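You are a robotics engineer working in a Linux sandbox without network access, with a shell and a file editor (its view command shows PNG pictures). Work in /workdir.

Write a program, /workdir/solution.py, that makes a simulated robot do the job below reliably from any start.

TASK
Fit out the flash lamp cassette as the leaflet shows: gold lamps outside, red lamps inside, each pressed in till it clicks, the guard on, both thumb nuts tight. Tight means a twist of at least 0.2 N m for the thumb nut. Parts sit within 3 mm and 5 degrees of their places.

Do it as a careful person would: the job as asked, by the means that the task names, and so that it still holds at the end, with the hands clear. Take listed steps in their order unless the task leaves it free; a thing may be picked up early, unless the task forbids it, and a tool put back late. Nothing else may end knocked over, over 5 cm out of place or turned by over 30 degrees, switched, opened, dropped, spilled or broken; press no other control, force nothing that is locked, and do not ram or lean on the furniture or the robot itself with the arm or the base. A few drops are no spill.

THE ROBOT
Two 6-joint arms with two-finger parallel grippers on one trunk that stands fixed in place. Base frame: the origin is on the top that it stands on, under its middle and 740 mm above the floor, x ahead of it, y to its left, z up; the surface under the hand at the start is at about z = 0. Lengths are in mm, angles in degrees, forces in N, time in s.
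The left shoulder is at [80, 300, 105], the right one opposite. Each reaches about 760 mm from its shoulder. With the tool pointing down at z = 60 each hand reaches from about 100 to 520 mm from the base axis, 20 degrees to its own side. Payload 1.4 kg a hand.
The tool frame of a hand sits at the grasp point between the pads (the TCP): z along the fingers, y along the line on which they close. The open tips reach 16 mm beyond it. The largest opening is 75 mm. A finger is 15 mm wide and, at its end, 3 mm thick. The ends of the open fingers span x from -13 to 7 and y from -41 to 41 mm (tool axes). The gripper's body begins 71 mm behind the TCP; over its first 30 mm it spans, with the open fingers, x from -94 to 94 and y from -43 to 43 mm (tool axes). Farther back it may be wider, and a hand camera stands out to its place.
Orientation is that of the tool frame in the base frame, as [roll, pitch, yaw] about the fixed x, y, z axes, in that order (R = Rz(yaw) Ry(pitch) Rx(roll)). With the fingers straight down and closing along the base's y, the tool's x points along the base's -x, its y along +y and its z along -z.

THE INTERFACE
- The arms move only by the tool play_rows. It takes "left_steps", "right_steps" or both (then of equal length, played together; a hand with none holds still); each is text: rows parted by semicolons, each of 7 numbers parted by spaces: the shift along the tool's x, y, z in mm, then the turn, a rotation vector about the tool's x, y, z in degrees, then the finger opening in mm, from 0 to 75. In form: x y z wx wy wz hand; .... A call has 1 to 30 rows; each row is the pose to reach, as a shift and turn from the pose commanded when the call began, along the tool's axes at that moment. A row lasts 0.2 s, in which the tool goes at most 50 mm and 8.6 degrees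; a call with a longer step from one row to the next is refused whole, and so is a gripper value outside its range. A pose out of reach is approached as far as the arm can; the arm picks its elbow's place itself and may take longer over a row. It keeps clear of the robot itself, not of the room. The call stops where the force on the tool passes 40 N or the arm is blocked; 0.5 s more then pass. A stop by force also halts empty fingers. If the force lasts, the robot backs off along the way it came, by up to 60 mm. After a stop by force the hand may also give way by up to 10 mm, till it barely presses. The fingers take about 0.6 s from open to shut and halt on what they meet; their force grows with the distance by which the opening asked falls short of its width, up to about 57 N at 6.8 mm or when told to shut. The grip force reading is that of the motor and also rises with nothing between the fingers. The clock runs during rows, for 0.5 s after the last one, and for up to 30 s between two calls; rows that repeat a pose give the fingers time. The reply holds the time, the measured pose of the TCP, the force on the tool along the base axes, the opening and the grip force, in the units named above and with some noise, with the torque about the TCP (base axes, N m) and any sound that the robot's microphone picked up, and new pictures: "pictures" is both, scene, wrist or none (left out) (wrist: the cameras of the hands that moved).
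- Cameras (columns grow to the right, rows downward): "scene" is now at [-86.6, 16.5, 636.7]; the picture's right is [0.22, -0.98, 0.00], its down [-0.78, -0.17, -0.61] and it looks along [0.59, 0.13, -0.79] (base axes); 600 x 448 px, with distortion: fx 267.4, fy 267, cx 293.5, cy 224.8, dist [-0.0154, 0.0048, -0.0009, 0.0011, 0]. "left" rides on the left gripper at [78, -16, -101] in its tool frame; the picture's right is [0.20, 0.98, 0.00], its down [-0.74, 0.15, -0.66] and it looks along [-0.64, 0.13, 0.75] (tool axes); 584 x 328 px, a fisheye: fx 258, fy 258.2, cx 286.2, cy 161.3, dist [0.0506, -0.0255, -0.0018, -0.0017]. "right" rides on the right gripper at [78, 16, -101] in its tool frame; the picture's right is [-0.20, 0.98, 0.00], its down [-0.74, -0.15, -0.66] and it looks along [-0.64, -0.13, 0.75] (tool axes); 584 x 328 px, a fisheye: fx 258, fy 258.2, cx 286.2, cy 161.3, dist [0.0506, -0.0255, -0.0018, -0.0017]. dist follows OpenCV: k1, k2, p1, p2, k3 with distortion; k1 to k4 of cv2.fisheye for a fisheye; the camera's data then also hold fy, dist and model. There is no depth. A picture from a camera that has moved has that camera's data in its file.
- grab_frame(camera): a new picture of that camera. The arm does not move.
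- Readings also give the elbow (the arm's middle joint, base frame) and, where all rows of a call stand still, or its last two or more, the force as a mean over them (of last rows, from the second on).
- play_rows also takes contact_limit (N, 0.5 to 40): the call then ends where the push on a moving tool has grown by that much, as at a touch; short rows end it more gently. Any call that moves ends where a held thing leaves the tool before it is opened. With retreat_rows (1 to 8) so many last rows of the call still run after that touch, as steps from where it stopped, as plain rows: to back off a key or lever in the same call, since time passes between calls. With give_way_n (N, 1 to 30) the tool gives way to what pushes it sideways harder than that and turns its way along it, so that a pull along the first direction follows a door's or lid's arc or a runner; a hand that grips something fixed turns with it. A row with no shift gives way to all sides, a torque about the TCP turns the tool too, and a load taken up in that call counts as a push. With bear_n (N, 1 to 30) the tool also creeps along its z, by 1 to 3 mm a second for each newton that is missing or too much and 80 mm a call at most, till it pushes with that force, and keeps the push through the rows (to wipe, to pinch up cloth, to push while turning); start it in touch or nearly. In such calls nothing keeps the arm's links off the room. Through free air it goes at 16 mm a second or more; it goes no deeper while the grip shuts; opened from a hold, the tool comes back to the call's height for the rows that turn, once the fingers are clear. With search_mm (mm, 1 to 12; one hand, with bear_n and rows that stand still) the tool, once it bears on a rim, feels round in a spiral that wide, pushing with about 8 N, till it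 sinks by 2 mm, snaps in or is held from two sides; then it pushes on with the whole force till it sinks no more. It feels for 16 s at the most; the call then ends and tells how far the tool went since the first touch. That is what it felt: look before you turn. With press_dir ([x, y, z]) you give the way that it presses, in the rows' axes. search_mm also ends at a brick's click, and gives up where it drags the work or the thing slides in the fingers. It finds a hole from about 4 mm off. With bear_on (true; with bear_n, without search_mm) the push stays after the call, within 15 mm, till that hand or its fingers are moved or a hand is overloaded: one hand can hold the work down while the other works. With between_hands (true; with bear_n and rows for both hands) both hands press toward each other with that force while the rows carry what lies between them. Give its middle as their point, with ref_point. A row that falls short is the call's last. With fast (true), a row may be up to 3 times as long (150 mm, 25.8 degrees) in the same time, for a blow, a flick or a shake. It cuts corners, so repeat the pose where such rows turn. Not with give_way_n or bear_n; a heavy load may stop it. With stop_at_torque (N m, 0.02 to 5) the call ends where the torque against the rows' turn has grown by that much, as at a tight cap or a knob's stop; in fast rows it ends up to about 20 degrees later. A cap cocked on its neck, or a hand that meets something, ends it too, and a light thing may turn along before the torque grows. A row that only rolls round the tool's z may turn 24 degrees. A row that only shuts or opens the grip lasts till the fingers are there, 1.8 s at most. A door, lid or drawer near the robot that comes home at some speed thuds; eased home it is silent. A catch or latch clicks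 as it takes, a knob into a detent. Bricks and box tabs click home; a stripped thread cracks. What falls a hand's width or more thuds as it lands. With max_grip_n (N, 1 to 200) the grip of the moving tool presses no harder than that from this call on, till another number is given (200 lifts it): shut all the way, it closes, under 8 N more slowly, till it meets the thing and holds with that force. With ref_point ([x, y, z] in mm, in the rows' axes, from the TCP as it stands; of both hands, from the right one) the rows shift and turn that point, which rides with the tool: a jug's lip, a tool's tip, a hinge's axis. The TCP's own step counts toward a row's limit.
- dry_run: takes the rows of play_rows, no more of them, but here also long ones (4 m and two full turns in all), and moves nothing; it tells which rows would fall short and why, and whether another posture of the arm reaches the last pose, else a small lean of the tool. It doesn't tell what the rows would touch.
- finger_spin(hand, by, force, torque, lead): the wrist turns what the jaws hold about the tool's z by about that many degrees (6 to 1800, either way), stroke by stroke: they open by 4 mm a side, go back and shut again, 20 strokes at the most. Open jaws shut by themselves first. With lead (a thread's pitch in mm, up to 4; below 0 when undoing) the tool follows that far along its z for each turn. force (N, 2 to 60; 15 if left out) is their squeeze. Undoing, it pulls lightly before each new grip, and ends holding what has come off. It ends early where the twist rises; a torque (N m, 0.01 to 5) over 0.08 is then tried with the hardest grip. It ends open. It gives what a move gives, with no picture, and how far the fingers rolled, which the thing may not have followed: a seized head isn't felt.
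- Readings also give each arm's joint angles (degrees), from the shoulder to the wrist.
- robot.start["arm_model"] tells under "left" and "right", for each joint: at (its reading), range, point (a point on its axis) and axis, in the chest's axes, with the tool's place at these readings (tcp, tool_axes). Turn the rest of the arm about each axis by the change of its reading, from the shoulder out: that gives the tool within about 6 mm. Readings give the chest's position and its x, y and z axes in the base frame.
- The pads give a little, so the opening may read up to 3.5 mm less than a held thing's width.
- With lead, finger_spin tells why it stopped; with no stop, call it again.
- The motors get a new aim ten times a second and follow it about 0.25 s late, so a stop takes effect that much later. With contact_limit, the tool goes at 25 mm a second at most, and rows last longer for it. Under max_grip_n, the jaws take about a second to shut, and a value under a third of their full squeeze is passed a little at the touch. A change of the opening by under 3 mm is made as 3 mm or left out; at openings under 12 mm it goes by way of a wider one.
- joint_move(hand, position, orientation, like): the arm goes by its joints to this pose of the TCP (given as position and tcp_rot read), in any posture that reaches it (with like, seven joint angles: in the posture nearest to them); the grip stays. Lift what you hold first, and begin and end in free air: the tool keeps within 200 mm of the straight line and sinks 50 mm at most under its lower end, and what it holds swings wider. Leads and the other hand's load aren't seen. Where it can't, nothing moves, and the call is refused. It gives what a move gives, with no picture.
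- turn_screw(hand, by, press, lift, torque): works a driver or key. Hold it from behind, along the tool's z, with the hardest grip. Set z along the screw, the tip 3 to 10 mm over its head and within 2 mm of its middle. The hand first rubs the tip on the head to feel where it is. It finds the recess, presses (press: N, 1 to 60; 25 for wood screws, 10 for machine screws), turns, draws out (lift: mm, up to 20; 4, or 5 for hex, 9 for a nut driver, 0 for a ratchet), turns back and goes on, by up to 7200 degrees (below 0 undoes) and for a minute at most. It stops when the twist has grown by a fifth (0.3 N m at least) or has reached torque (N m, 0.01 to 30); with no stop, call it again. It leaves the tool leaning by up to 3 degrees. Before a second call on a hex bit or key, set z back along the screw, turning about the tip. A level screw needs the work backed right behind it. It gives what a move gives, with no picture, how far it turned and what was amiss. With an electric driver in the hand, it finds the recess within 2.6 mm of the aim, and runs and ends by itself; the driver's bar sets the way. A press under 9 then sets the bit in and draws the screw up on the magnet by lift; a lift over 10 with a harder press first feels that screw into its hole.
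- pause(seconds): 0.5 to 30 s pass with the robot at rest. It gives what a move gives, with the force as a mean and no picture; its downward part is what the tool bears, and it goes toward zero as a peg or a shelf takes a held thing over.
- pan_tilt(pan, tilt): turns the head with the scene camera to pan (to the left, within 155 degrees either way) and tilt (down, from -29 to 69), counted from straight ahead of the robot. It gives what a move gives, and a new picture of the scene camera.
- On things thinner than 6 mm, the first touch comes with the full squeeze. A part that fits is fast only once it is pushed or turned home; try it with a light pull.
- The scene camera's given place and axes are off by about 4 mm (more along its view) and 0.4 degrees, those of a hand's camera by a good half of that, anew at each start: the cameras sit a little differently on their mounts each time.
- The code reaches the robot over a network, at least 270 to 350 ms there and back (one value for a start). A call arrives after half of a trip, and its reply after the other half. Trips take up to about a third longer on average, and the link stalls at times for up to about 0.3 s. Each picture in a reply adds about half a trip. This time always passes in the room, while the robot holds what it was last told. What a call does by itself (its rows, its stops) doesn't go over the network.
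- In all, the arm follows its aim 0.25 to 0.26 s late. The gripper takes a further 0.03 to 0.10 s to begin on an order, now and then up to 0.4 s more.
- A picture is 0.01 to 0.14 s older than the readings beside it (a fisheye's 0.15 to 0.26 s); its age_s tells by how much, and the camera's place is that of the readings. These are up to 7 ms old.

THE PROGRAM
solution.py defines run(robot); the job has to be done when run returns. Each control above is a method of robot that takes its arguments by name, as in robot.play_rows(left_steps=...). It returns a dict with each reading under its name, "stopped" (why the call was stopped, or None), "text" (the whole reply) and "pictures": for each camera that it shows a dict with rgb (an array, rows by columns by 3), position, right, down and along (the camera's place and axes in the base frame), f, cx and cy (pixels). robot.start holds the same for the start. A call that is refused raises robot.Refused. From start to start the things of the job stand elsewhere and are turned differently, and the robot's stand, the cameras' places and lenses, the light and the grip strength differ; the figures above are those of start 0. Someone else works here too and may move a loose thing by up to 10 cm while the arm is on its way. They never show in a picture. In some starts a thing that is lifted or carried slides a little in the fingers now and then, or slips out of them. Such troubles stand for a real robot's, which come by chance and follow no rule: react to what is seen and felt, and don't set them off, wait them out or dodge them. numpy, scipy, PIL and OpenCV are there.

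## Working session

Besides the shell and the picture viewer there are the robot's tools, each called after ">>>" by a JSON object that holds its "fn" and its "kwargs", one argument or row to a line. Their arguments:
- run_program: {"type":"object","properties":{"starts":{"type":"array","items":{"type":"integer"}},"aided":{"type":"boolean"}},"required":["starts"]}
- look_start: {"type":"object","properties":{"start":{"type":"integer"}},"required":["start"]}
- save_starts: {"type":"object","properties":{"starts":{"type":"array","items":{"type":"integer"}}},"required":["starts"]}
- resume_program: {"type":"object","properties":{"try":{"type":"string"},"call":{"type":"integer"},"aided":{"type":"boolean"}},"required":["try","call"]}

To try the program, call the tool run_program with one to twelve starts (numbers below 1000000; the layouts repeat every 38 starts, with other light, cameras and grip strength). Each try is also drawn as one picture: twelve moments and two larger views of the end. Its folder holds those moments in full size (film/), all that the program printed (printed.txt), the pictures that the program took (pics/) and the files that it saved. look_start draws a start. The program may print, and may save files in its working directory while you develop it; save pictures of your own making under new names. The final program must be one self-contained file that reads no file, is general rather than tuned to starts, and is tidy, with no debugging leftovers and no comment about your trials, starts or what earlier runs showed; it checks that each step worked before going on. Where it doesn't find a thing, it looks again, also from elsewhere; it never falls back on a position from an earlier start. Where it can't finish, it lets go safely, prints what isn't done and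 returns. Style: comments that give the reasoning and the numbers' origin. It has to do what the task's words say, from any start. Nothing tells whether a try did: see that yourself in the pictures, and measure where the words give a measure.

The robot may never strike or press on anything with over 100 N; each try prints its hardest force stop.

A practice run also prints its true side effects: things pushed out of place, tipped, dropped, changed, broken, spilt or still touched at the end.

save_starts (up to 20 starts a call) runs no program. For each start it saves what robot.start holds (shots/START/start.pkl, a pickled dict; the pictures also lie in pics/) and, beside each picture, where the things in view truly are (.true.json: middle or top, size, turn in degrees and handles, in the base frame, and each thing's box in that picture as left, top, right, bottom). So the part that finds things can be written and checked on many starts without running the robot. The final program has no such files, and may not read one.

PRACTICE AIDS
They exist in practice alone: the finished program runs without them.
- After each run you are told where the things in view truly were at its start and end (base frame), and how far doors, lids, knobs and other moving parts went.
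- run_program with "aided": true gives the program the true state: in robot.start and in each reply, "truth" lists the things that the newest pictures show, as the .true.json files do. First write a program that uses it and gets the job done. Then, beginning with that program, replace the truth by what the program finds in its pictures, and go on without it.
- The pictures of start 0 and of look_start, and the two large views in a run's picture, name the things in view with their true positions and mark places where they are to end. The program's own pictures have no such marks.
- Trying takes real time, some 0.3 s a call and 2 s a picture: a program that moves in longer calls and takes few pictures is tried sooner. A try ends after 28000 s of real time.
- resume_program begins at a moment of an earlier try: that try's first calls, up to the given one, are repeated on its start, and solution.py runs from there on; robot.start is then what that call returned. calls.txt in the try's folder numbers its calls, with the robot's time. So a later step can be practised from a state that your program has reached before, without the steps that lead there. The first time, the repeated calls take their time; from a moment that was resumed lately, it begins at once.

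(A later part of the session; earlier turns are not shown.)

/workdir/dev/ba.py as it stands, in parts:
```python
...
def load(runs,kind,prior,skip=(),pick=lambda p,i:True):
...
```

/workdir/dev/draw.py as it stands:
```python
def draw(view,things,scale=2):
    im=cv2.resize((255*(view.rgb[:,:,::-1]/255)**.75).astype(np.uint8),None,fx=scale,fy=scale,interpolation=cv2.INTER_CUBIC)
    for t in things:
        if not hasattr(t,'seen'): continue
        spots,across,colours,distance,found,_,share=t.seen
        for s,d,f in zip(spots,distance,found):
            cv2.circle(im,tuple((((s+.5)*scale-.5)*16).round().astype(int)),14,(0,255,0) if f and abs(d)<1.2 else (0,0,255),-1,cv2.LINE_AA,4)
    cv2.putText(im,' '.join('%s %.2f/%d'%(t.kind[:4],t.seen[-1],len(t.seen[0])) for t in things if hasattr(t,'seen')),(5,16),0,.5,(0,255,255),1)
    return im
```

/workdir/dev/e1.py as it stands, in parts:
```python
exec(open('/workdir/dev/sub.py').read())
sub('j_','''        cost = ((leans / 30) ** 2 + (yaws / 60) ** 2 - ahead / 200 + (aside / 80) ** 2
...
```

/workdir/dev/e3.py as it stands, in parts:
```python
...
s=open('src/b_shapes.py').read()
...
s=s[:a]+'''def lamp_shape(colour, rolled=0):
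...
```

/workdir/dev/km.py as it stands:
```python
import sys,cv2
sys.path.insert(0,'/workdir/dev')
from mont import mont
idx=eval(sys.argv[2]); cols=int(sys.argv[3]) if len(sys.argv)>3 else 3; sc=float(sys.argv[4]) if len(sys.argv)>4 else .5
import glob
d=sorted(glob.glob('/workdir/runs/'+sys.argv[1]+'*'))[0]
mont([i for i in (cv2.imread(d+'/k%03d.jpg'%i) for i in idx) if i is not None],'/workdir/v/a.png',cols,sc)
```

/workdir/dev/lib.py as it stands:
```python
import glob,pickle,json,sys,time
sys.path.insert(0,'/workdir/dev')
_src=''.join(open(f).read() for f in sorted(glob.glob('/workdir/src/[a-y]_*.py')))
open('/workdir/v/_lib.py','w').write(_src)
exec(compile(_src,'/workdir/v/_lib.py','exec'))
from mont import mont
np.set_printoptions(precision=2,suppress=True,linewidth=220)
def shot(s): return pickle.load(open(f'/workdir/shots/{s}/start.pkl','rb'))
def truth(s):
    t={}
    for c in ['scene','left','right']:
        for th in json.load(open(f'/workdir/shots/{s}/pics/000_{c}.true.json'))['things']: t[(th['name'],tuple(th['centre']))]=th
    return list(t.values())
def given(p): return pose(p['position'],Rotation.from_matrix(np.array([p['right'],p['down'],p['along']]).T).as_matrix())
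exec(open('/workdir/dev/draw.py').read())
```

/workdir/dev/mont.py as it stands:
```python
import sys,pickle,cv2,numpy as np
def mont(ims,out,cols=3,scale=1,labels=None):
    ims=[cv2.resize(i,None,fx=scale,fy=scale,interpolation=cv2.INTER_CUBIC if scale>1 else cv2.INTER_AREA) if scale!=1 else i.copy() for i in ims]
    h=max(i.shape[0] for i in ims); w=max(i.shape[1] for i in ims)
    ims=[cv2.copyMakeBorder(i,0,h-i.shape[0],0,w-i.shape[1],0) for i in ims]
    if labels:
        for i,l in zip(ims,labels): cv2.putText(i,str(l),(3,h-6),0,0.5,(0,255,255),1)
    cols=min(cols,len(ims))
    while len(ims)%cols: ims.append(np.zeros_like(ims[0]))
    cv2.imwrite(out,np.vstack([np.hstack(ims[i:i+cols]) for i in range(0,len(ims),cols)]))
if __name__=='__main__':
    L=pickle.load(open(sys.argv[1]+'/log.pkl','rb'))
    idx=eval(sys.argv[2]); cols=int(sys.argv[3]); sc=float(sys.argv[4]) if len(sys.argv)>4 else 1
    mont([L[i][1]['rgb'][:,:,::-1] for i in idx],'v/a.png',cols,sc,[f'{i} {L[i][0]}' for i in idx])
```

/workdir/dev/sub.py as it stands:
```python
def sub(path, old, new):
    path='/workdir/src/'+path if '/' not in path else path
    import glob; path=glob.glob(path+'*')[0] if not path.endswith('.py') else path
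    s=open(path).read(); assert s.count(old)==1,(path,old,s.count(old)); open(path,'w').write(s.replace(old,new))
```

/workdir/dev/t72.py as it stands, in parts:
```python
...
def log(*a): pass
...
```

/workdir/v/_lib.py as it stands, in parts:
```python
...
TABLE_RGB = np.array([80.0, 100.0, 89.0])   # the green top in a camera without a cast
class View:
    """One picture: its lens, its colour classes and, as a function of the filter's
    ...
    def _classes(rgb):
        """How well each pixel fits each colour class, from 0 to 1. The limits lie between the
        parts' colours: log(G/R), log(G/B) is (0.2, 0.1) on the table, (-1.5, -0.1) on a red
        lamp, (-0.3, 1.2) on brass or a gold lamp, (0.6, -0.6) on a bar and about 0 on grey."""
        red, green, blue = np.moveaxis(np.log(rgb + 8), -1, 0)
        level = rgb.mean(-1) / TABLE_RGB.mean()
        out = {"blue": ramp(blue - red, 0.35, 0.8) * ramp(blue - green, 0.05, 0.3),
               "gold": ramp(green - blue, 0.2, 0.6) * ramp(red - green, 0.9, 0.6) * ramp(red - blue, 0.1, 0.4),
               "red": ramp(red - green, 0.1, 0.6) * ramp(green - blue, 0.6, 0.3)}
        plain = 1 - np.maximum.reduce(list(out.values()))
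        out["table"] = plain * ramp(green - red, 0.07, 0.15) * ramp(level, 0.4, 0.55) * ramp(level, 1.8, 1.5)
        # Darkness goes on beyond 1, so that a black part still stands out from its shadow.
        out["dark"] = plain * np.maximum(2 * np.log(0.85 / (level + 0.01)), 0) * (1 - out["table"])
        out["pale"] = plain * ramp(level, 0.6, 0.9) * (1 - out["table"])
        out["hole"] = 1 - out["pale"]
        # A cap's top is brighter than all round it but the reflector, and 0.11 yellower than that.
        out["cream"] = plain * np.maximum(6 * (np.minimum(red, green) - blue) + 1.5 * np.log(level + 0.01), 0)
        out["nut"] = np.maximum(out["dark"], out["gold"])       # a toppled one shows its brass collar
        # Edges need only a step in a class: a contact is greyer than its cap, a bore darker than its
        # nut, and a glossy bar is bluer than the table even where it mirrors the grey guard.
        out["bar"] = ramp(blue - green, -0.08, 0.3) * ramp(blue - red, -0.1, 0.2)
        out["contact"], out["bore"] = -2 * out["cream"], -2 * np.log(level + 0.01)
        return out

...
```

```bash
cd /workdir && cat src/h_parts.py src/i_bench.py
```

```text
# ---------------------------------------------------------------- the parts and their grips

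SEEN_FROM_AFAR = np.array([8, 8, 0.3, 0.1, 0.1, 3])     # the scene camera's errors; the table fixes the rest
MOVED = np.array([60, 60, 0, 0, 0, 25])                 # someone may move a thing by up to 10 cm
ASKEW = np.array([0, 0, 25, 5, 10, 0])                  # a fallen part may lie on the cassette or lean on it


def outside(points, frame, extent):
    """How far points are outside an upright box: half its length and width, and its top."""
    local = (points - frame[:3, 3]) @ frame[:3, :3]
    return np.maximum(np.maximum(np.abs(local[..., 0]) - extent[0], np.abs(local[..., 1]) - extent[1]),
                      local[..., 2] - extent[2])


def grip_poses(spots, yaw, pitch, roll, width, level):
    """Tool poses, in a part's frame, with the spots in the middle of the pads and the shut
    fingers' tips on the table, `level` below. The table thus fixes how deep the grip is."""
    tools = hand_pose(np.zeros(3), yaw, pitch, roll)
    # A finger's middle line starts 0.75 mm off the tool's axis at the tip and slants at 0.44.
    middle_line = carry(tools, np.array([[0.75, 0, TIP], [0.75 - 0.44, 0, TIP - 1]]))
    tip, upward = middle_line[:, 0], middle_line[:, 1] - middle_line[:, 0]
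    corners = carry(tools, finger_tips(width))
    depth = (spots[:, 2] + level + corners[..., 2].min(1) - tip[:, 2]) / upward[:, 2]
    return pose(spots - tip - depth[:, None] * upward) @ tools


# How to handle a part that lies in one way: the turns that leave it looking the same, the tool
# poses that hold it, their costs, and those that lay it down again, upright or nearer to that.
Rest = namedtuple("Rest", "turns grips costs releases")


class Piece(Thing):
    """A thing of the job. Each sort states, in its own frame:

    level: the frame's height when it lies on the table
    extent: half its length and width, and its top
    turns: the turns that leave it looking the same
    least_score: a search that scores less has found something else
    """
    level, turns = 0.0, pose(rotation=turn(np.outer([0, 180], Z)))
    askew = False       # whether it lies on something other than the table

    @property
    def shapes(self):
        """The shapes in which it may be found lying."""
        return [self.shape]

    def distance(self, points):
        return outside(points, self.at(), self.extent)

    def alike(self, frame):
        """Of the poses that look like this one, the nearest to its own."""
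        frames = frame @ self.turns
        return frames[length(gap(self.at(), frames)[:, 3:]).argmin()]


class Cassette(Piece):
    least_score, guard = 0.35, None

    @property
    def pattern(self):
        return "guarded" if self.guard else "cassette"

    def marks(self):
        """What tells its place in a picture: the guard hides most of its edges."""
        return [self, self.guard] if self.guard else [self]

    @property
    def extent(self):
        return 135.0, 104.0, BAR_TOP + STRIP_TOP + NUT_TOP if self.guard else STUD_TOP


class Part(Piece):
    """A piece to be fitted. Each sort also states:

    grips, grip_costs: the ways to hold it, and how much worse each is than the best
    seat_costs: how much worse again each is for seating it
    width, opening: of the fingers on it, and round it
    shove: how far it may lie off when the jaws have shut on it, as a shift and a turn
    play: how far it may creep in the jaws from one look to the next
    slip: how far it may slide in the jaws and still be held
    rim: how high over its place it first touches the cassette
    entered: a height over its place that it gets below only by the right way in
    pins: the points that have to meet the cassette
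    way_in: the poses, from its place, through which it is let down till it touches
    overlap: with a corner this far over the cassette, it is no longer taken to lie flat on the table
    """
    seat_costs, way_in, overlap = 0, [pose(-2 * Z)], -10

    def __init__(self, estimate, kind, bench, place):
        super().__init__(estimate, kind)
        self.bench, self.cassette, self.place = bench, bench.cassette, pose(place)
        self.done = self.overturned = False
        self.rests = {self.shape: Rest(self.turns, self.grips, self.grip_costs, self.grips)}
        self.rests.update(self.toppled_rests())

    def toppled_rests(self):
        """The other ways in which it can lie after a fall, as (shape, rest)."""
        return []

    @property
    def pattern(self):
        return "askew " + self.kind if self.askew else self.kind

    @property
    def shapes(self):
        # Of two that look alike, the first is believed. What lies askew is just taken as it comes.
        return [SHAPES[self.kind]] if self.askew else list(self.rests)[::-1 if self.overturned else 1]

    @property
    def upright(self):
        return self.shape is SHAPES[self.kind]

    def on_table(self, frame):
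        return flat_pose(*frame[:2, 3], self.level, heading(frame[:3, 0]))

    def expect(self, frame, askew=False):
        """Take it to lie upright at a place that is known only roughly."""
        self.shape, self.askew = SHAPES[self.kind], askew
        self.put(self.on_table(frame), SEEN_FROM_AFAR + askew * ASKEW)

    def leave(self, fallen=False):
        """Take it to lie somewhere below where it was last, and note that place."""
        self.expect(self.at())
        self.bench.left[self.kind] = self.at(), fallen

    def seat(self):
        return self.cassette.at() @ self.place

    def off_seat(self):
        """How far each of its pins is from where it belongs, in the seat's axes."""
        return carry(inverse(self.seat()) @ self.at(), self.pins) - self.pins

    def corners(self):
        long, wide, top = self.extent
        return grid((-long, 0, long), (-wide, 0, wide), (-self.level, top))


class Lamp(Part):
    level, extent, least_score = CAP_HALF_HEIGHT, (LAMP_HALF, CAP_HALF_WIDTH, CAP_HALF_HEIGHT), 0.45
    width, opening, rim, entered = 11.0, 30.0, 14.0, 5.5    # 2 on the clips, 8 on the wall behind them
    pins = grid((-98, 98), [0], [0])
    shove, play, slip = np.array([[2, 1, 0.2, 0.2, 0.1, 0.7], [1.5, 0.1, 0.15, 0, 0.2, 0.1], [4, 0.3, 3, 0, 3, 0.5]])
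    # The walls leave it 1 mm of play lengthwise, less than the camera's error. So the near cap
    # goes in first and is drawn back against its wall; then the far one follows.
    way_in = [pose((x, 0, z)) @ about(-98 * X, -tilt * Y) for x, z, tilt in ((2, 2, 3.5), (-5.5, 0, 3.5), (-4, -2, 0))]
    # Held off its middle toward the camera, both caps show. The round tube lets the hand lean.
    _back, _pitch, _roll = grid((30, 42, 54, 66), range(-10, 31, 5), range(-24, 25, 6)).T
    grips = grip_poses(tube_axis() - np.outer(_back, X), 0, _pitch, _roll, width, level)
    _lean = ((_pitch - 12) / 25) ** 2 + (_roll / 17) ** 2
    grip_costs = ((_back - 40) / 35) ** 2 + _lean
    # With more lean a finger hides the far cap; held farther back, it tips in the jaws when pressed.
    seat_costs = 3 * ((_lean > 0.75) | (_back > 60))

    @property
    def name(self):
        return self.kind + " lamp"

    def toppled_rests(self):
        # It may lie on either side, or upside down, when it looks as it does upright. Turned by
        # 75 degrees, well past its caps' edges at 48, it falls onto their next face.
        # The hand leans one way to take it and the other way to let it go. With less than 15 degrees
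        # of lean, the table is in the way of that: such grips serve only to move it as it lies.
        end, back, pitch, lean = grid(ENDS, (30, 54), (0, 10, 20, 30), (-30, -15, 0, 15, 24, 30)).T
        for rolled, side in ((-1, -1), (1, 1), (0, 1)):
            spots = tube_axis(rolled) - np.outer(end * back, X)
            grips = grip_poses(spots, 90 - 90 * end, pitch, end * side * lean, self.width, self.level)
            releases = raised(about(tube_axis(rolled), -75 * side * X) @ grips, 5)
            turns = pose()[None] if rolled else self.turns
            yield lamp_shape(self.kind, rolled), Rest(turns, grips, ((pitch - 10) / 25) ** 2, releases)


class Guard(Part):
    name = "guard"
    extent, least_score = (135.0, 98.0, HANDLE_TOP), 0.4
    width, opening, rim, entered = 13.7, 40.0, STUD_TOP - BAR_TOP, 4.0
    pins = grid((-STUD_X, STUD_X), [0], [0])
    shove, play, slip = np.array([[1, 2, 0.2, 0.1, 0.1, 0.7], [0.1, 0.7, 0.2, 0.3, 0.3, 0.1], [0.5, 4, 3, 3, 2, 1]])
    # By the handle, between two wires; at its middle it hangs level. A hand that leans across
    # the handle tilts it, but reaches farther: that will do to fetch it nearer.
    _back, _pitch, _roll = grid((0, SLOT_PITCH), range(-10, 31, 4), range(-15, 16, 5)).T
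    grips = grip_poses(np.outer(-_back, Y) + 12 * Z, 90, _pitch, _roll, width, 0)
    grip_costs = (_back / 35) ** 2 + ((_pitch - 8) / 25) ** 2 + (_roll / 8) ** 2
    seat_costs = np.where(_roll == 0, 0, np.inf)


class Nut(Part):
    name = "thumb nut"
    extent, least_score = (NUT_RADIUS, NUT_RADIUS, NUT_TOP), 0.8
    width, opening, rim, entered, overlap = 25.6, 44.0, 4.0, 2.0, NUT_RADIUS
    turns = pose(rotation=turn(np.outer(np.arange(0, -360, -10), Z)))      # clockwise, as it tightens
    pins, down = np.zeros((1, 3)), BAR_TOP + STRIP_TOP      # down: its height when tight
    shove, play, slip = np.array([[2, 1, 0.2, 0, 0, 0], [0.5, 0.1, 0.15, 0.1, 0.2, 0], [4, 0.5, 3, 1, 4, 0]])
    _pitch = np.arange(-40.0, 41, 5)
    # Fingers that point back lie nearly flat: they hold it as well 8 mm nearer to their tips,
    # and so reach it right beside a column.
    grips = grip_poses(np.outer(8 * ramp(_pitch, 0, -25), X) + NUT_MIDDLE * Z, 0, _pitch, 0, width, 0)
    grip_costs = (_pitch / 22) ** 2

    def toppled_rests(self):
        # It may lean on its collar, stand on its rim or lie on its head. A hand near the table can
        # turn it by 76 degrees, which tips it from its head onto its rim and from there upright.
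        # The table: its tilt, the height of its head's middle, the turn back and the height then.
        side, pitch = grid((0, 180), range(-38, 39, 4)).T
        for tilt, height, back, then in ((45, 13, 45, 12.5), (90, 13.4, 76, 14), (180, 5.5, 76, 14)):
            for yaw in [0] if tilt == 180 else range(0, 360, 60):
                frame, middle = flat_pose(0, 0, 0, yaw), height * Z
                shape = nut_shape(frame @ pose(middle, turn(Y * tilt)) @ pose(-NUT_MIDDLE * Z))
                grips = grip_poses(np.tile(middle, (len(side), 1)), side, pitch, 0, self.width, 0)
                releases = raised(about(middle, -Y * back) @ grips, then - height)
                yield shape, Rest(self.turns if tilt == 180 else pose()[None], frame @ grips, 0 * pitch, releases)


SORTS = {"red": Lamp, "gold": Lamp, "guard": Guard, "nut": Nut}

# The leaflet's steps in its order, with each part's place in the cassette's frame.
# A nut's place is where it rests on the stud's thread, before it is turned.
STEPS = ([("red", (0, SLOT_PITCH * slot, SEAT_Z)) for slot in (0, -1, 1)]
         + [("gold", (0, SLOT_PITCH * slot, SEAT_Z)) for slot in (-2, 2)]
         + [("guard", (0, 0, BAR_TOP))]
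         + [("nut", (STUD_X * end, 0, STUD_TOP - Nut.rim)) for end in ENDS])


# ---------------------------------------------------------------- the bench

Sighting = namedtuple("Sighting", "kind score frame")


class Bench:
    """What stands and lies on the table, as far as the pictures have told."""

    LOW, HIGH = np.array([0, -680]), np.array([720, 740])   # all that the arms can reach ahead
    CELL = 5

    def __init__(self, estimate, arms):
        self.cassette, self.arms = Cassette(estimate, "cassette"), arms
        self.leaflet, self.leaflet_score = None, 0.0
        self.loose = []
        self.left = {}      # by kind, where a part has left the fingers and whether it fell
        xs, ys = (np.arange(low, high, self.CELL) for low, high in zip(self.LOW, self.HIGH))
        self.cells = grid(xs, ys, [10]).reshape(len(xs), len(ys), 3)
        self.seen = np.zeros((len(xs), len(ys)), bool)
        self.bare = ~self.seen      # what has never been in a picture passes as bare

    def on_cassette(self, frame):
        return self.cassette.distance(frame[:3, 3]) < 0

    def at_cassette(self, part):
        """Whether a part may be resting on the cassette."""
        return self.cassette.distance(carry(part.on_table(part.at()), part.corners())).min() < -part.overlap

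    def sight(self, view, camera, kind, count, low=LOW, high=HIGH):
        """The parts of one kind that a picture shows on the table."""
        sort = SORTS[kind]
        found = search(view, camera, kind, sort.level, low, high, count)
        return [Sighting(kind, score, frame) for score, frame in found
                if score > sort.least_score and not self.on_cassette(frame)]

    def take_in(self, sightings):
        """Replace the list of loose parts. An older sighting stays on it while its place is merely hidden."""
        def hidden(old):
            return (not self.bare[length(self.cells[..., :2] - old.frame[:2, 3]) < self.CELL].any()
                    and all(new.kind != old.kind or apart(new.frame, old.frame) > 40 for new in sightings))

        self.loose = sightings + [old._replace(score=0.9 * old.score) for old in self.loose if hidden(old)]

    def chart(self, view, camera):
        """Note the leaflet's place, and where the table is bare."""
        score, frame = search(view, camera, "leaflet", 0, (480, -450), (720, 450), step=4)[0]
        if score > self.leaflet_score:
            self.leaflet, self.leaflet_score = frame, score
        table = cv2.blur(view.plan_view(camera, self.cells[:, 0, 0], self.cells[0, :, 1], 0, "table"), (3, 3))
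        self.bare = np.where(np.abs(table) > 0.1, table > 0, self.bare)
        self.seen |= table > 0.3

    def unseen_spots(self):
        """Spots about 11 cm apart over the table, those first round which the least has been seen bare."""
        unseen = ~self.seen & (self.clearance(self.cells) > 9)
        spots = np.s_[26:-22:22, 33:-22:22]
        shares = cv2.blur(unseen.astype(np.float32), (23, 23))
        return self.cells[spots].reshape(-1, 3)[np.argsort(-shares[spots].ravel())]

    def clearance(self, points):
        """How far points are from the table and all that stands on it."""
        distances = [points[..., 2], self.cassette.distance(points)]
        # The head's pole and the arms' columns.
        distances += [length((points - foot)[..., :2]) - 48 for foot in [0, *(arm.foot() for arm in self.arms)]]
        # The leaflet is 420 mm wide and 265 high, and leans back by 28 degrees or more.
        across, front, up = np.moveaxis((points - self.leaflet[:3, 3]) @ self.leaflet[:3, :3], -1, 0)
        distances.append(np.maximum.reduce([np.abs(across) - 220, 0.88 * front + 0.47 * up - 5, up - 265]))
        return np.minimum.reduce(distances)

    def others(self, part):
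        """The sightings of all loose parts but this one."""
        return [other for other in self.loose if other.kind != part.kind or apart(other.frame, part.at()) > 25]

    def loose_clearance(self, points, but):
        """How far points are from the loose parts, leaving out the one in hand."""
        distance = np.full(points.shape[:-1], np.inf)
        for kind, _, frame in self.others(but):
            distance = np.minimum(distance, outside(points, frame, SORTS[kind].extent))
        return distance

    def free_spots(self, part):
        """Poses at which a part can lie with room for the fingers all round it."""
        bare = self.bare | (part.distance(self.cells) < 22)     # 22 takes in its shadow
        bare &= (self.loose_clearance(self.cells, part) > 0) & (self.clearance(self.cells) > 9)
        room = cv2.distanceTransform(bare.astype(np.uint8), cv2.DIST_L2, 3) * self.CELL
        yaws = [0] if part.kind == "nut" else range(0, 180, 15)
        x, y, yaw = grid(range(140, 500, 20), range(-400, 520, 20), yaws).T
        spots = pose(np.column_stack([x, y, np.full_like(x, part.level)]), turn(np.outer(yaw, Z)))
        outline = grid(*[np.linspace(-half, half, int(half / 10) + 2) for half in part.extent[:2]], [0])
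        rows, columns = np.moveaxis((carry(spots, outline)[..., :2] - self.LOW) / self.CELL, -1, 0)
        return spots[map_coordinates(room, [rows, columns], order=0).min(1) >= 20]
```

```bash
cd /workdir && cat dev/t72.py dev/ops.py; nproc; python3 dev/km.py 041_start223 "[17,18]" 2 1.0; cp v/a.png v/b.png;  python3 dev/km.py 041_start214 "[17,18]" 2 1.0; python3 -c "
import cv2,numpy as np
a=cv2.imread('/workdir/v/a.png');b=cv2.imread('/workdir/v/b.png');cv2.imwrite('/workdir/v/a.png',cv2.resize(np.vstack([b,a]),None,fx=.7,fy=.7,interpolation=cv2.INTER_AREA))"
```

```text
# replay runs with the present src (+ a patch in $PATCH); errors of held parts at the hover and shares. usage: t72.py TAG runs...
exec(open('/workdir/dev/ops.py').read())
exec(os.environ.get('PATCH',''))
def log(*a): pass
def one(run):
    R=[]
    def hook(job,arm,view,things,n):
        t=things[-1]; rec=dict(run=run,n=n,side=arm.side,kinds=[u.kind for u in things],shares=[u.seen[-1] if hasattr(u,'seen') else np.nan for u in things],err=None)
        for u in things:
            if hasattr(u,'seen'): del u.seen
        L=true_things(arm.reply,NAMES.get(t.kind)); C=true_things(arm.reply,'lamp cassette')
        if t.holder is arm and len(things)>1 and L and C and t.kind!='finger':
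            mid=carry(t.at(),np.array([[0,0,{'guard':10,'nut':9}.get(t.kind,0)]]))[0]; u=min(L,key=lambda u:length(np.array(u['centre'])-mid))
            ct=job.cassette.alike(flat_pose(*C[0]['centre'][:2],0,C[0]['yaw'])); ce=job.cassette.at()
            a,b=carry(inverse(ce),mid[None])[0],carry(inverse(ct),np.array([u['centre']]))[0]
            f=unit(-arm.at()[:3,0]*(1,1,0)); e=ce[:3,:3]@(a-b)
            if abs(t.off_seat()[:,2].mean()-t.rim-4)<3.5: rec['err']=np.array([e@f,e@np.cross(Z,f),e[2]])
        R.append(rec)
    try: ops(run,hook,draw=False)
    except Exception as e: print(run,repr(e)[:100])
    return R
def report(R):
    for kinds in (('red','gold'),('guard',),('nut',)):
        for side in ('left','right'):
            e=np.array([r['err'] for r in R if r['err'] is not None and r['side']==side and r['kinds'][-1] in kinds])
            if len(e): print(kinds[0],side,len(e),'mean',e.mean(0).round(2),'std',e.std(0).round(2),'max',abs(e).max(0).round(1))
    S={}
    for r in R:
        ks=['lamp' if k in('red','gold') else k[:4] for k in r['kinds']]
        for k,s in zip(ks,r['shares']): S.setdefault('+'.join(dict.fromkeys(ks))+':'+k,[]).append(s)
    for k,v in sorted(S.items()):
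        if 'cass' in k: print('%-22s %4d'%(k,len(v)),np.nanpercentile(v,[0,1,5,25,50]).round(2),'nan',np.isnan(v).sum())
if __name__=='__main__':
    import multiprocessing as mp
    runs=[d.split('/')[-1] for run in sys.argv[2:] for d in sorted(glob.glob('/workdir/runs/%s'%run))]
    with mp.Pool(2) as p: R=sum(p.map(one,runs,1),[])
    pickle.dump(R,open('/workdir/v/t72_%s.pkl'%sys.argv[1],'wb')); report(R)
# vision-only replay of a try's filter operations with the present src. ops(run, hook, last)
import os; os.makedirs('/workdir/v/rp%d'%(os.getpid()%4 if os.environ.get('PAR') else 0),exist_ok=True); os.chdir('/workdir/v/rp%d'%(os.getpid()%4 if os.environ.get('PAR') else 0))
exec(open('/workdir/dev/lib.py').read()); exec(open('/workdir/dev/devtools.py').read())
def loadall(p):
    f=open(p,'rb'); out=[]
    while True:
        try: out.append(pickle.load(f))
        except EOFError: return out
class Stub:
    def __init__(s,start): s.start=start
    def grab_frame(s,camera): return s.grabs.pop(0)
_keep=keep
def ops(run,hook=None,last=9999,draw=True):
    global keep
    d=glob.glob(f'/workdir/runs/{run}*')[0]; R=loadall(d+'/rec.pkl'); rep={r[1]['time']:r[1] for r in R[::-1] if r[0] in('start','play_rows')}
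    rob=Stub(R[0][1]); rob.grabs=[r[1] for r in R if r[0]=='grab_frame']; job=Job(rob); _N[0]=0; log('=====',run)
    things={t.block.start:t for t in [job.cassette,*job.parts,*job.arms[0].fingers,*job.arms[1].fingers]}; arms={a.side:a for a in job.arms}
    def keep(job,arm,view,things,tag=''):
        if hook: hook(job,arm,view,things,_N[0])
        if draw: _keep(job,arm,view,things,tag)
        else: _N[0]+=1
    def dec(v):
        if isinstance(v,list): return [dec(u) for u in v]
        if isinstance(v,tuple) and isinstance(v[0],str) and v[0]=='tips': return arms[v[1]].tips_height
        if isinstance(v,tuple) and isinstance(v[0],str): return {'thing':things,'arm':arms,'reply':rep}[v[0]][v[1]]
        return v
    for name,a,k in loadall(d+'/ops.pkl'):
        if _N[0]>last: break
        a=[dec(v) for v in a]
        if name=='restore':
            if getattr(job,'_key',None) is None or not np.array_equal(job._key,a[0][1]): job._key,job._before=a[0][1],(job.estimate.x.copy(),job.estimate.cov.copy())
            job.estimate.x,job.estimate.cov=(p.copy() for p in job._before); continue
        cls,m=name.split('.')
        if os.environ.get('OLD'):
            if m=='loosen' and np.array_equal(a[2],[1.2,1.2,1.2,.5,.5,.5]): continue
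            if m=='doubt' and a[0].holder: a[1]=a[0].play/3 if np.allclose(a[1][0],1/3) else a[0].play*(0,0,0,0,3,0) if a[1][0]==0 else a[0].play*0
        if cls=='Job': a[0]=job
        if cls=='Filter': a[0]=job.estimate
        if m=='note': a[0].reply=a[1]
        if m=='put' and isinstance(a[-1],ArmErrors): a[1]=inverse(a[-1].at())@a[0].at(); a[2]=a[0].play
        if m=='put' and len(a)==3 and a[0].kind=='cassette' and job.bench.leaflet is None: job.bench.leaflet=pose()
        getattr(a[0],m)(*a[1:],**k)
    return job
def overlay(view,things,x=None,sc=3):
    im=cv2.resize((255*(view.rgb[:,:,::-1]/255)**.75).astype(np.uint8),None,fx=sc,fy=sc,interpolation=cv2.INTER_CUBIC)
    for t in things:
        xx=t.estimate.x if x is None else x; fr=inverse(view.camera(xx))@t.at(xx); eye=inverse(fr)[:3,3]
        for s in view.pixels(carry(fr,t.shape.outline(eye,2/258)[0])): cv2.circle(im,tuple((((s+.5)*sc-.5)*16).round().astype(int)),12,(0,255,0),-1,cv2.LINE_AA,4)
    return im
2
```

View /workdir/v/a.png

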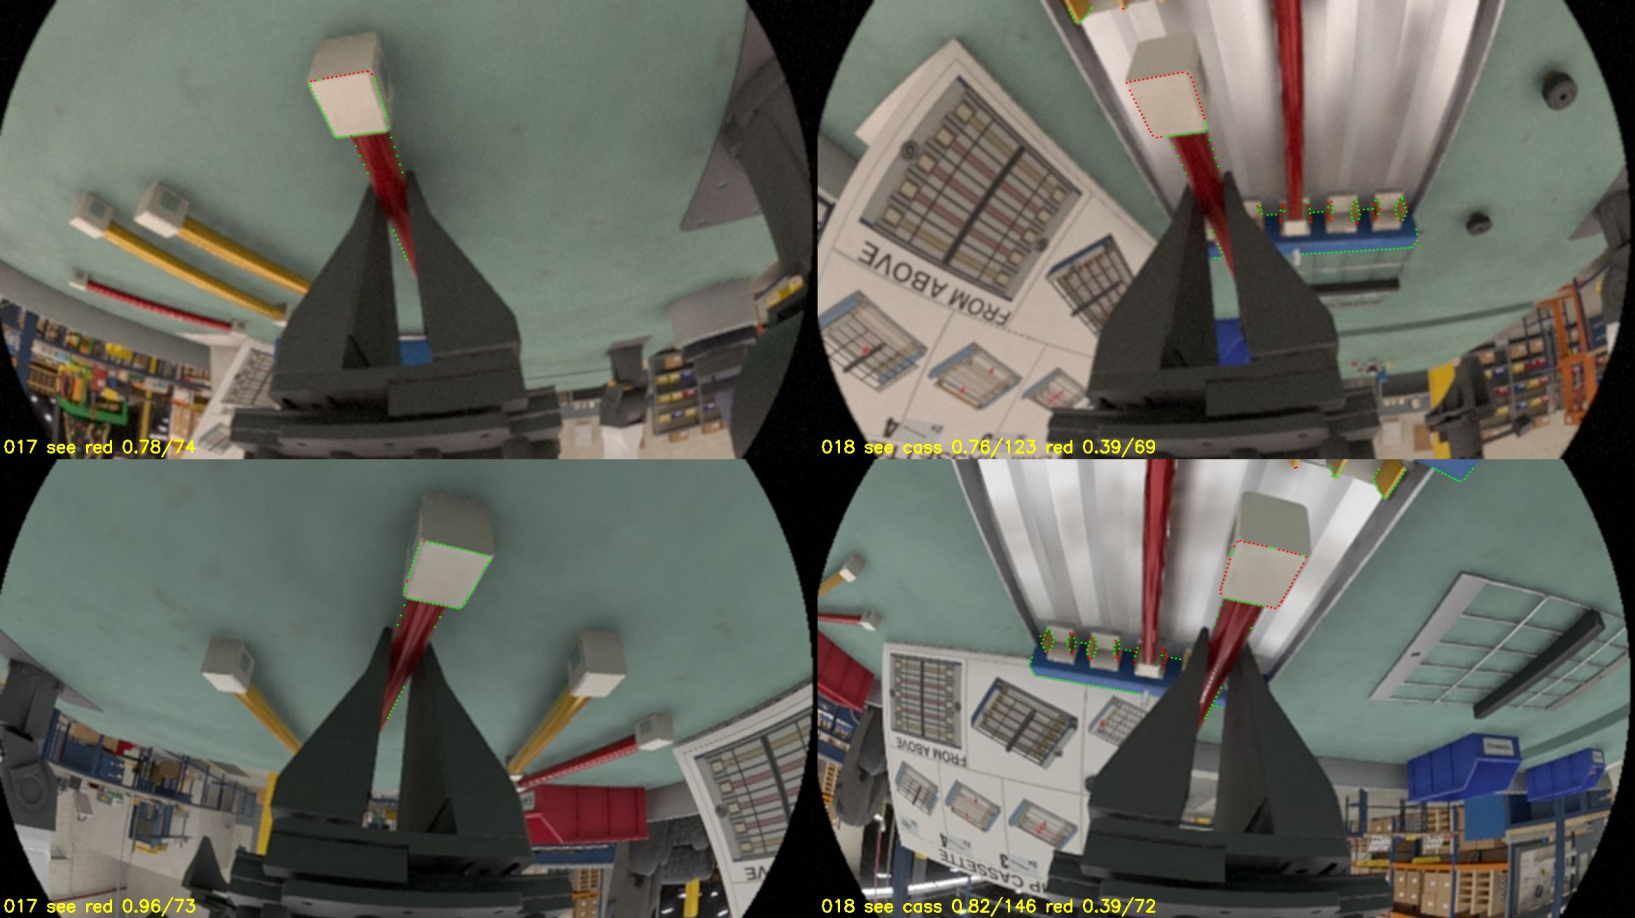

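```bash
cd /workdir && export OMP_NUM_THREADS=1 && cat dev/lib.py | head -20; time python3 dev/t72.py base '041_*' 2>&1 | tail -14
cat > dev/p1.py <<'E'
_cl=View._classes
def _c2(rgb):
    out=_cl(rgb)
    red, green, blue = np.moveaxis(np.log(rgb + 8), -1, 0)
    level = rgb.mean(-1) / TABLE_RGB.mean()
    plain = 1 - np.maximum.reduce([out[k] for k in ('blue','gold','red')])
    out['cream']=plain*np.maximum(A*(np.minimum(red,green)-blue)+B*np.log(level+.01),0)
    return out
View._classes=staticmethod(_c2)
E
PATCH="A,B=10,2.2;exec(open('/workdir/dev/p1.py').read())" python3 dev/t72.py a '041_*' 2>&1 | tail -14
```

```text
import glob,pickle,json,sys,time
sys.path.insert(0,'/workdir/dev')
_src=''.join(open(f).read() for f in sorted(glob.glob('/workdir/src/[a-y]_*.py')))
open('/workdir/v/_lib.py','w').write(_src)
exec(compile(_src,'/workdir/v/_lib.py','exec'))
from mont import mont
np.set_printoptions(precision=2,suppress=True,linewidth=220)
def shot(s): return pickle.load(open(f'/workdir/shots/{s}/start.pkl','rb'))
def truth(s):
    t={}
    for c in ['scene','left','right']:
        for th in json.load(open(f'/workdir/shots/{s}/pics/000_{c}.true.json'))['things']: t[(th['name'],tuple(th['centre']))]=th
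    return list(t.values())
def given(p): return pose(p['position'],Rotation.from_matrix(np.array([p['right'],p['down'],p['along']]).T).as_matrix())
exec(open('/workdir/dev/draw.py').read())
041_start215 AttributeError("'Stub' object has no attribute 'Refused'")
041_start217 AttributeError("'Stub' object has no attribute 'Refused'")
041_start219 AttributeError("'Stub' object has no attribute 'Refused'")
041_start221 AttributeError("'Stub' object has no attribute 'Refused'")
041_start222 AttributeError("'Stub' object has no attribute 'Refused'")
041_start224 AttributeError("'Stub' object has no attribute 'Refused'")
041_start214 AttributeError("'Stub' object has no attribute 'Refused'")
041_start216 AttributeError("'Stub' object has no attribute 'Refused'")
041_start218 AttributeError("'Stub' object has no attribute 'Refused'")
041_start220 AttributeError("'Stub' object has no attribute 'Refused'")
041_start223 AttributeError("'Stub' object has no attribute 'Refused'")
041_start225 AttributeError("'Stub' object has no attribute 'Refused'")
041_start214 AttributeError("'Stub' object has no attribute 'Refused'")
041_start216 AttributeError("'Stub' object has no attribute 'Refused'")
041_start218 AttributeError("'Stub' object has no attribute 'Refused'")
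041_start220 AttributeError("'Stub' object has no attribute 'Refused'")
041_start223 AttributeError("'Stub' object has no attribute 'Refused'")
041_start215 AttributeError("'Stub' object has no attribute 'Refused'")
041_start217 AttributeError("'Stub' object has no attribute 'Refused'")
041_start219 AttributeError("'Stub' object has no attribute 'Refused'")
041_start221 AttributeError("'Stub' object has no attribute 'Refused'")
041_start222 AttributeError("'Stub' object has no attribute 'Refused'")
041_start224 AttributeError("'Stub' object has no attribute 'Refused'")
041_start225 AttributeError("'Stub' object has no attribute 'Refused'")
real	0m0.714s
user	0m0.493s
sys	0m0.410s
```

```bash
cd /workdir && export OMP_NUM_THREADS=1 && sed -i 's/^class Stub:/class Stub:\n    Refused=ValueError/' dev/ops.py; time python3 dev/t72.py base '041_*' 2>&1 | tail -16;  PATCH="A,B=10,2.2;exec(open('/workdir/dev/p1.py').read())" python3 dev/t72.py a '041_*' 2>&1 | tail -16
```

```text
red left 60 mean [-1.1 -0.2  0.5] std [1.1 0.6 0.5] max [4.  1.7 1.9]
red right 70 mean [-1.2  0.   0.4] std [0.6 0.6 0.6] max [3.1 1.9 1.8]
guard left 37 mean [-0.3  0.4 -0.1] std [0.5 0.4 0.3] max [1.2 1.2 0.7]
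nut left 43 mean [ 0.6  0.  -0.3] std [1.  0.7 0.7] max [2.8 1.6 2. ]
nut right 5 mean [-0.7 -0.2  0.3] std [0.6 0.4 0.3] max [1.5 0.7 0.8]
cass+guar+nut:cass      473 [0.4 0.4 0.4 0.6 0.7] nan 0
cass+guar+nut:guar      473 [0.4 0.5 0.6 0.7 0.8] nan 0
cass+guar+nut:nut       473 [0.1 0.7 0.8 0.9 1. ] nan 0
cass+guar:cass           74 [0.7 0.7 0.8 0.8 0.8] nan 0
cass+guar:guar           74 [0.6 0.7 0.7 0.8 0.9] nan 0
cass+lamp:cass          320 [0.6 0.7 0.7 0.8 0.8] nan 0
cass+lamp:lamp          320 [0.4 0.4 0.6 0.7 0.8] nan 0
cass:cass                73 [0.  0.5 0.7 0.8 0.9] nan 0
red left 60 mean [-1.1 -0.2  0.4] std [1.  0.6 0.6] max [5.  1.7 3.2]
red right 69 mean [-1.2  0.   0.4] std [0.6 0.6 0.6] max [3.2 1.9 1.9]
guard left 37 mean [-0.3  0.4 -0.1] std [0.5 0.4 0.3] max [1.3 1.3 0.7]
nut left 43 mean [ 0.6  0.  -0.3] std [1.  0.7 0.7] max [2.8 1.6 2. ]
nut right 5 mean [-0.7 -0.2  0.4] std [0.6 0.5 0.3] max [1.5 0.7 0.9]
cass+guar+nut:cass      473 [0.3 0.4 0.4 0.6 0.7] nan 0
cass+guar+nut:guar      473 [0.4 0.5 0.6 0.7 0.8] nan 0
cass+guar+nut:nut       473 [0.1 0.7 0.8 0.9 1. ] nan 0
cass+guar:cass           74 [0.7 0.7 0.8 0.8 0.8] nan 0
cass+guar:guar           74 [0.6 0.7 0.7 0.8 0.9] nan 0
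cass+lamp:cass          320 [0.6 0.7 0.7 0.8 0.8] nan 0
cass+lamp:lamp          320 [0.6 0.6 0.7 0.8 0.9] nan 0
cass:cass                73 [0.  0.5 0.7 0.8 0.9] nan 0
real	2m8.293s
user	3m59.452s
sys	0m2.789s
```

```bash
cd /workdir && export OMP_NUM_THREADS=1 && cat > dev/t75.py <<'E'
import pickle,sys,numpy as np
np.set_printoptions(precision=1,suppress=True)
A,B=[pickle.load(open('/workdir/v/t72_%s.pkl'%t,'rb')) for t in sys.argv[1:3]]
D={(r['run'],r['n']):r for r in B}; ea=[];eb=[]
for r in A:
    q=D.get((r['run'],r['n']))
    if r['err'] is not None and r['kinds'][-1] in('red','gold') and q and q['err'] is not None:
        ea.append(r['err']);eb.append(q['err'])
        if max(np.abs(e-(-1.1,0,.4)).max() for e in (r['err'],q['err']))>1.9: print(r['run'],r['n'],r['side'],r['err'],'%.2f'%r['shares'][-1],q['err'],'%.2f'%q['shares'][-1])
np.set_printoptions(precision=2)
for e in (ea,eb): print(len(e),np.mean(e,0),np.std(e,0),np.median(np.abs(e-np.median(e,0)),0))
E
python3 dev/t75.py base a; python3 dev/t72.py base2 '038_*' '039_*' 2>&1 | grep -v 'guar\|nut'; PATCH="A,B=10,2.2;exec(open('/workdir/dev/p1.py').read())" python3 dev/t72.py a2 '038_*' '039_*' 2>&1 | grep -v 'guar\|nut'; python3 dev/t75.py base2 a2
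```

```text
041_start214 21 left [-4.   0.3 -1. ] 0.65 [-2.9  0.4 -0.3] 0.78
041_start214 22 left [-3.7 -0.6 -0.5] 0.67 [-2.5 -0.4  0.3] 0.88
041_start214 25 left [-3.3 -1.  -0.7] 0.73 [-2.8 -0.9 -0.4] 0.89
041_start214 44 left [-3.8 -0.8 -0.2] 0.57 [-3.6 -0.9  0. ] 0.59
041_start217 27 left [-3.1 -0.9  1.5] 0.87 [-2.7 -0.7  1.2] 0.96
041_start223 46 right [-0.8  1.9  0.3] 0.87 [-0.9  1.9  0.4] 0.88
041_start225 52 right [-3.1  0.5 -1. ] 0.91 [-3.2  0.5 -1.1] 0.92
128 [-1.14 -0.1   0.42] [0.86 0.59 0.52] [0.46 0.41 0.33]
128 [-1.11 -0.1   0.43] [0.77 0.59 0.49] [0.45 0.42 0.32]
red left 102 mean [-0.9 -0.1  0.5] std [0.6 0.5 0.4] max [2.9 1.4 1.5]
red right 141 mean [-1.   0.2  0.4] std [0.7 0.5 0.6] max [2.5 1.5 2.9]
cass+lamp:cass          609 [0.6 0.7 0.7 0.8 0.8] nan 0
cass+lamp:lamp          609 [0.5 0.6 0.6 0.8 0.9] nan 0
cass:cass               150 [0.  0.4 0.7 0.8 0.9] nan 0
red left 102 mean [-0.9 -0.1  0.5] std [0.6 0.5 0.4] max [2.9 1.4 1.4]
red right 141 mean [-1.   0.2  0.4] std [0.7 0.5 0.7] max [3.1 1.5 3. ]
cass+lamp:cass          609 [0.6 0.7 0.7 0.8 0.8] nan 0
cass+lamp:lamp          609 [0.6 0.7 0.7 0.8 0.9] nan 0
cass:cass               150 [0.  0.4 0.7 0.8 0.9] nan 0
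038_start196 13 right [1.2 0.1 1.7] 0.80 [1.3 0.1 1.7] 0.82
038_start196 16 right [0.7 0.4 1.7] 0.82 [0.8 0.4 1.7] 0.85
039_start205 23 right [-0.5  0.5  2.9] 0.87 [-0.5  0.5  3. ] 0.87
242 [-0.97  0.08  0.44] [0.63 0.52 0.56] [0.37 0.39 0.33]
242 [-0.98  0.08  0.43] [0.65 0.52 0.56] [0.4  0.39 0.34]
```

```bash
cd /workdir && python3 - <<'E'
exec(open('/workdir/dev/sub.py').read())
sub('c_', 'np.maximum(6 * (np.minimum(red, green) - blue) + 1.5 * np.log(level + 0.01), 0)', 'np.maximum(10 * (np.minimum(red, green) - blue) + 2.2 * np.log(level + 0.01), 0)')
sub('c_', '-2 * out["cream"], -2 * np.log', '-1.25 * out["cream"], -2 * np.log')
E
sed -n 366,440p runs/041_start219/log.txt | cut -c1-200; python3 dev/km.py 041_start219 "[76,77,79,80,81,82]" 2 0.7
```

```text
  pic 074 see cass 0.78/125 guar 0.60/253 nut 0.97/31 |  guar in cass [-1.  1. 50.] tilt 0 err [ 1.  -0.1 -0.1] nut in cass [-125.    -1.2   67. ] tilt 0 err [ 0.5  2.2 -1.1]
over [0. 0. 8.] [1.1 0.1 6.9] in hand [-1.   0.2 -0.1  0.1  0.2 -0. ]
  [ 528.1] l 12 [253.3  72.4  74.6] F [-1.2  0.  -0.3] w 25.9 g 50 tw 0.02    
  pic 075 see cass 0.72/128 guar 0.61/254 nut 0.97/30 |  guar in cass [-1.  1. 50.] tilt 0 err [ 1.  -0.1 -0.1] nut in cass [-127.    -3.2   68. ] tilt 0 err [ 0.9  2.6 -1.4]
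over [0. 0. 8.] [-1.1  0.6  7.6] in hand [-1.   0.2 -0.1  0.1  0.2 -0. ]
  [ 531.7] l 12 [253.3  72.2  68.8] F [0.  0.  2.2] w 25.9 g 50 tw 0.01    
  [ 533.3] l  4 [253.4  73.1  68.3] F [-0.4  0.2  5.9] w 25.9 g 50 tw 0.01    
  pic 076 see cass 0.71/137 guar 0.57/249 nut 1.00/30 |  guar in cass [-1.  1. 50.] tilt 0 err [ 1.  -0.  -0.1] nut in cass [-127.    -3.2   63. ] tilt 0 err [ 1.5  2.7 -1.9]
over [-0. -0. -2.] [-0.8  0.1  2.1] in hand [-1.   0.2 -0.2  0.1  0.4 -0. ]
  [ 535.3] l  4 [253.7  72.   69.3] F [-2.4  2.1  1.1] w 25.9 g 50 tw 0.03    
  [ 538.5] l 12 [253.1  71.1  82.7] F [-0.1 -1.5  0.7] w 25.9 g 50 tw 0.02    
  pic 077 see cass 0.72/135 guar 0.74/257 nut 1.00/30 |  guar in cass [-1.  1. 50.] tilt 0 err [ 1.   0.  -0.2] nut in cass [-127.    -3.2   76. ] tilt 1 err [ 0.9  1.7 -1.6]
over [-1.  -1.7 16. ] [-1.9  0.2 15.4] in hand [-1.   0.2 -0.2  0.2  0.4 -0. ]
  [ 542.1] l 12 [252.7  71.7  75.4] F [0.3 0.5 0.6] w 25.9 g 50 tw -0.01    
  pic 078 see cass 0.69/133 guar 0.62/256 nut 1.00/30 |  guar in cass [-1.  1. 50.] tilt 0 err [ 1.   0.  -0.2] nut in cass [-127.    -3.2   69. ] tilt 1 err [ 1.1  2.6 -1.6]
over [-1.  -1.7  8. ] [-1.   0.4  8.4] in hand [-0.9  0.2 -0.2  0.2  0.4 -0. ]
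  [ 545.7] l 12 [251.8  70.8  73.9] F [ 0.4  0.2 -0.3] w 25.9 g 50 tw 0.00    
  pic 079 see cass 0.67/137 guar 0.57/253 nut 0.97/30 |  guar in cass [-1.  1. 50.] tilt 0 err [ 1.   0.1 -0.2] nut in cass [-128.    -3.2   68. ] tilt 1 err [ 1.3  1.6 -2.1]
over [-1.  -1.7  8. ] [-2.2  0.7  6.9] in hand [-1.   0.2 -0.2  0.2  0.4 -0. ]
  [ 549.2] l 12 [251.8  71.5  68.6] F [ 0.3 -0.7  3.1] w 25.9 g 50 tw -0.03    
  [ 550.9] l  4 [251.3  71.7  68. ] F [-1.4  1.5  4.2] w 25.9 g 50 tw -0.01    
  pic 080 see cass 0.70/137 guar 0.52/252 nut 1.00/30 |  guar in cass [-1.  1. 50.] tilt 0 err [ 0.9  0.1 -0.2] nut in cass [-128.    -3.2   63. ] tilt 1 err [ 1.2  1.9 -2.3]
over [-1.  -1.7 -2. ] [-2.1  0.9  1.7] in hand [-0.9  0.2 -0.2  0.2  0.5 -0. ]
  [ 552.8] l  4 [252.1  70.7  69.3] F [0.6 0.3 1.8] w 25.9 g 50 tw 0.02    
  [ 556.3] l 13 [258.9  86.3  69.1] F [ 1.  -1.2  4.2] w 25.9 g 50 tw 0.02 {'fast': True, 'stop_at_torque': 0.15}   
friction 0.02
  [ 561.5] l 21 [252.   72.7  65.5] F [ 0.4 -0.8 -0.3] w 43.8 g 0 tw -0.00 {'fast': True}   
  pic 081 see cass 0.77/151 guar 0.56/245 nut 0.05/55 |  guar in cass [-1.  1. 50.] tilt 0 err [ 0.9  0.1 -0.2] nut in cass [-176.7   93.9    9. ] tilt 180 err [ 51.7 -93.9  50. ]
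nut at 50.0 False
  [ 567.8] l 13 [258.   80.3  65.6] F [ 1.  -1.5  1.6] w 4.9 g 50 tw 0.04 {'fast': True, 'stop_at_torque': 0.15}   
friction 0.04
TROUBLE the thumb nut is not between the fingers
  [ 569.4] l  3 [257.8  80.4  65.5] F [-0.5  1.2 -0.2] w 43.8 g 0 tw 0.06    
  [ 571.2] l  5 [257.1  80.7  88.6] F [-0.   1.4 -1.6] w 43.8 g 0 tw -0.01    
  [ 572.9] l  4 [257.1  81.4  91.6] F [-0.2  0.3 -1.3] w 43.8 g 0 tw -0.02    
  [ 579.7] l 30 [252.4  70.9  92.9] F [-3.9  4.8 -2.4] w 43.8 g 0 tw -0.05    
  [ 581.5] l  5 [252.5  71.1  92.9] F [1.2 0.  0.1] w 43.8 g 0 tw -0.03    
  pic 082 see cass 0.74/147 guar 0.83/256 nut 0.08/48 |  guar in cass [-1.  1. 50.] tilt 0 err [ 0.9  0.1 -0.2] nut in cass [-176.7   93.9    9. ] tilt 180 err [ 51.7 -93.9  50. ]
  pic 083 see nut 0.15/46 | nut in cass [-176.7   93.9    9. ] tilt 180 err [ 51.7 -93.9  50. ]
TROUBLE the thumb nut is not where it should be
  [ 584.1] l  6 [211.9  60.4 145.9] F [ 1.6 -1.   0.7] w 74.9 g 0 tw 0.05    
  pic 084 see cass 0.69/143 guar 0.84/230 |  guar in cass [-1.  1. 50.] tilt 0 err [ 0.9  0.1 -0.3]
hints askew nut 
  pic 085 find  | nut [218 168   9]/-145/180 err [ 37.1 -91.7   0. ]
hints nut 
  pic 086 find  | nut [218 168   9]/-145/180 err [ 37.1 -91.7   0. ]
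  [ 588.7] l 17 [221.1 530.  128.5] F [-1.8 -2.7 -2. ] w 74.9 g 0 tw 0.01    
stock: cassette 0.82 [390.  74.] leaflet 1.00 [612. 106.]
   nut 1.00 234,370 nut 0.89 210,169
  [ 594.1] l 13 [192.2 384.9 108. ] F [1.5 1.2 1.4] w 74.9 g 0 tw 0.00    
hints nut 1.00
find nut 1.00 shape 0 34
  pic 087 find nut 1.00/34 | nut [234 368   9]/48/0 err [-18.1   2.3  -0. ]
  [ 596.5] l  3 [192. 385. 108.] F [ 0.2  0.2 -0.1] w 43.8 g 0 tw 0.04    
PLAN nut left home cost 0.0 {'_pitch': 0.0} [215.9 370.3] -> [255.2  76.2] 190.0
  [ 600.6] l 13 [210.  372.9  40.7] F [ 0.5 -0.5 -0.6] w 43.8 g 0 tw -0.01    
  pic 088 see nut 1.00/48 | nut [234 368   9]/48/0 err [-18.2   2.6  -0. ]
  [ 604.4] l 14 [210.9 372.7  16.2] F [-0.9 -0.4  3.9] w 43.8 g 0 tw -0.03    
  [ 606.1] l  3 [211.8 374.1  16. ] F [-0.3 -0.8  3.9] w 25.5 g 50 tw 0.01    
  tips at -0.6
  pic 089 see nut 1.00/28 | nut [235 369   9]/47/0 err [-18.6   2.7   0. ]
  [ 608.1] l  5 [210.5 374.8  39.8] F [-0.  -0.4 -2.2] w 25.5 g 50 tw 0.03    
  [ 610.0] l  5 [210.4 375.4  91.7] F [ 0.  -0.4 -1.8] w 25.5 g 50 tw 0.02    
  [ 614.5] l 18 [251.1  70.7 103. ] F [ 1.1 -0.8  0. ] w 25.2 g 50 tw 0.00    
  pic 090 see cass 0.69/119 guar 0.83/263 nut 0.75/28 |  guar in cass [-1.  1. 50.] tilt 0 err [ 1.   0.1 -0.3] nut in cass [-127.    -1.2   92. ] tilt 1 err [-0.6 -0.6  2.6]
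  [ 618.0] l 12 [253.9  72.6  83.5] F [-0.7  0.5  0.6] w 25.2 g 50 tw 0.01    
  pic 091 see cass 0.70/135 guar 0.82/255 nut 0.70/27 |  guar in cass [-1.  1. 50.] tilt 0 err [ 1.   0.1 -0.3] nut in cass [-125.    -1.2   74. ] tilt 0 err [-0.2 -0.1  1.2]
over [ 0.  0. 16.] [-1.2 -0.5 16.2] in hand [-1.6 -0.1 -0.4 -0.2 -0.  -0. ]
  [ 621.6] l 12 [253.7  73.5  74. ] F [-0.9  0.1 -0.4] w 25.2 g 50 tw -0.05    
  pic 092 see cass 0.70/124 guar 0.60/256 nut 0.64/28 |  guar in cass [-1.  1. 50.] tilt 0 err [ 1.   0.1 -0.3] nut in cass [-125.     0.8   64. ] tilt 1 err [ 0.1 -0.2  1.5]
over [0. 0. 8.] [0.6 0.2 6.5] in hand [-1.5 -0.2 -0.5 -0.2  0.1 -0. ]
  [ 625.1] l 12 [253.3  73.3  68.5] F [-1.1  1.1  1.6] w 25.2 g 50 tw -0.01    
  [ 626.8] l  4 [252.9  73.7  68. ] F [-0.1 -0.1  6. ] w 25.2 g 50 tw 0.01    
  pic 093 see cass 0.74/139 guar 0.59/255 nut 0.75/28 |  guar in cass [-1.  1. 50.] tilt 0 err [ 1.   0.1 -0.3] nut in cass [-125.    -0.2   59. ] tilt 0 err [-0.2  0.3  1.1]
over [-0. -0. -2.] [-0.1  0.2  1.1] in hand [-1.5 -0.2 -0.6 -0.2  0.3 -0. ]
```

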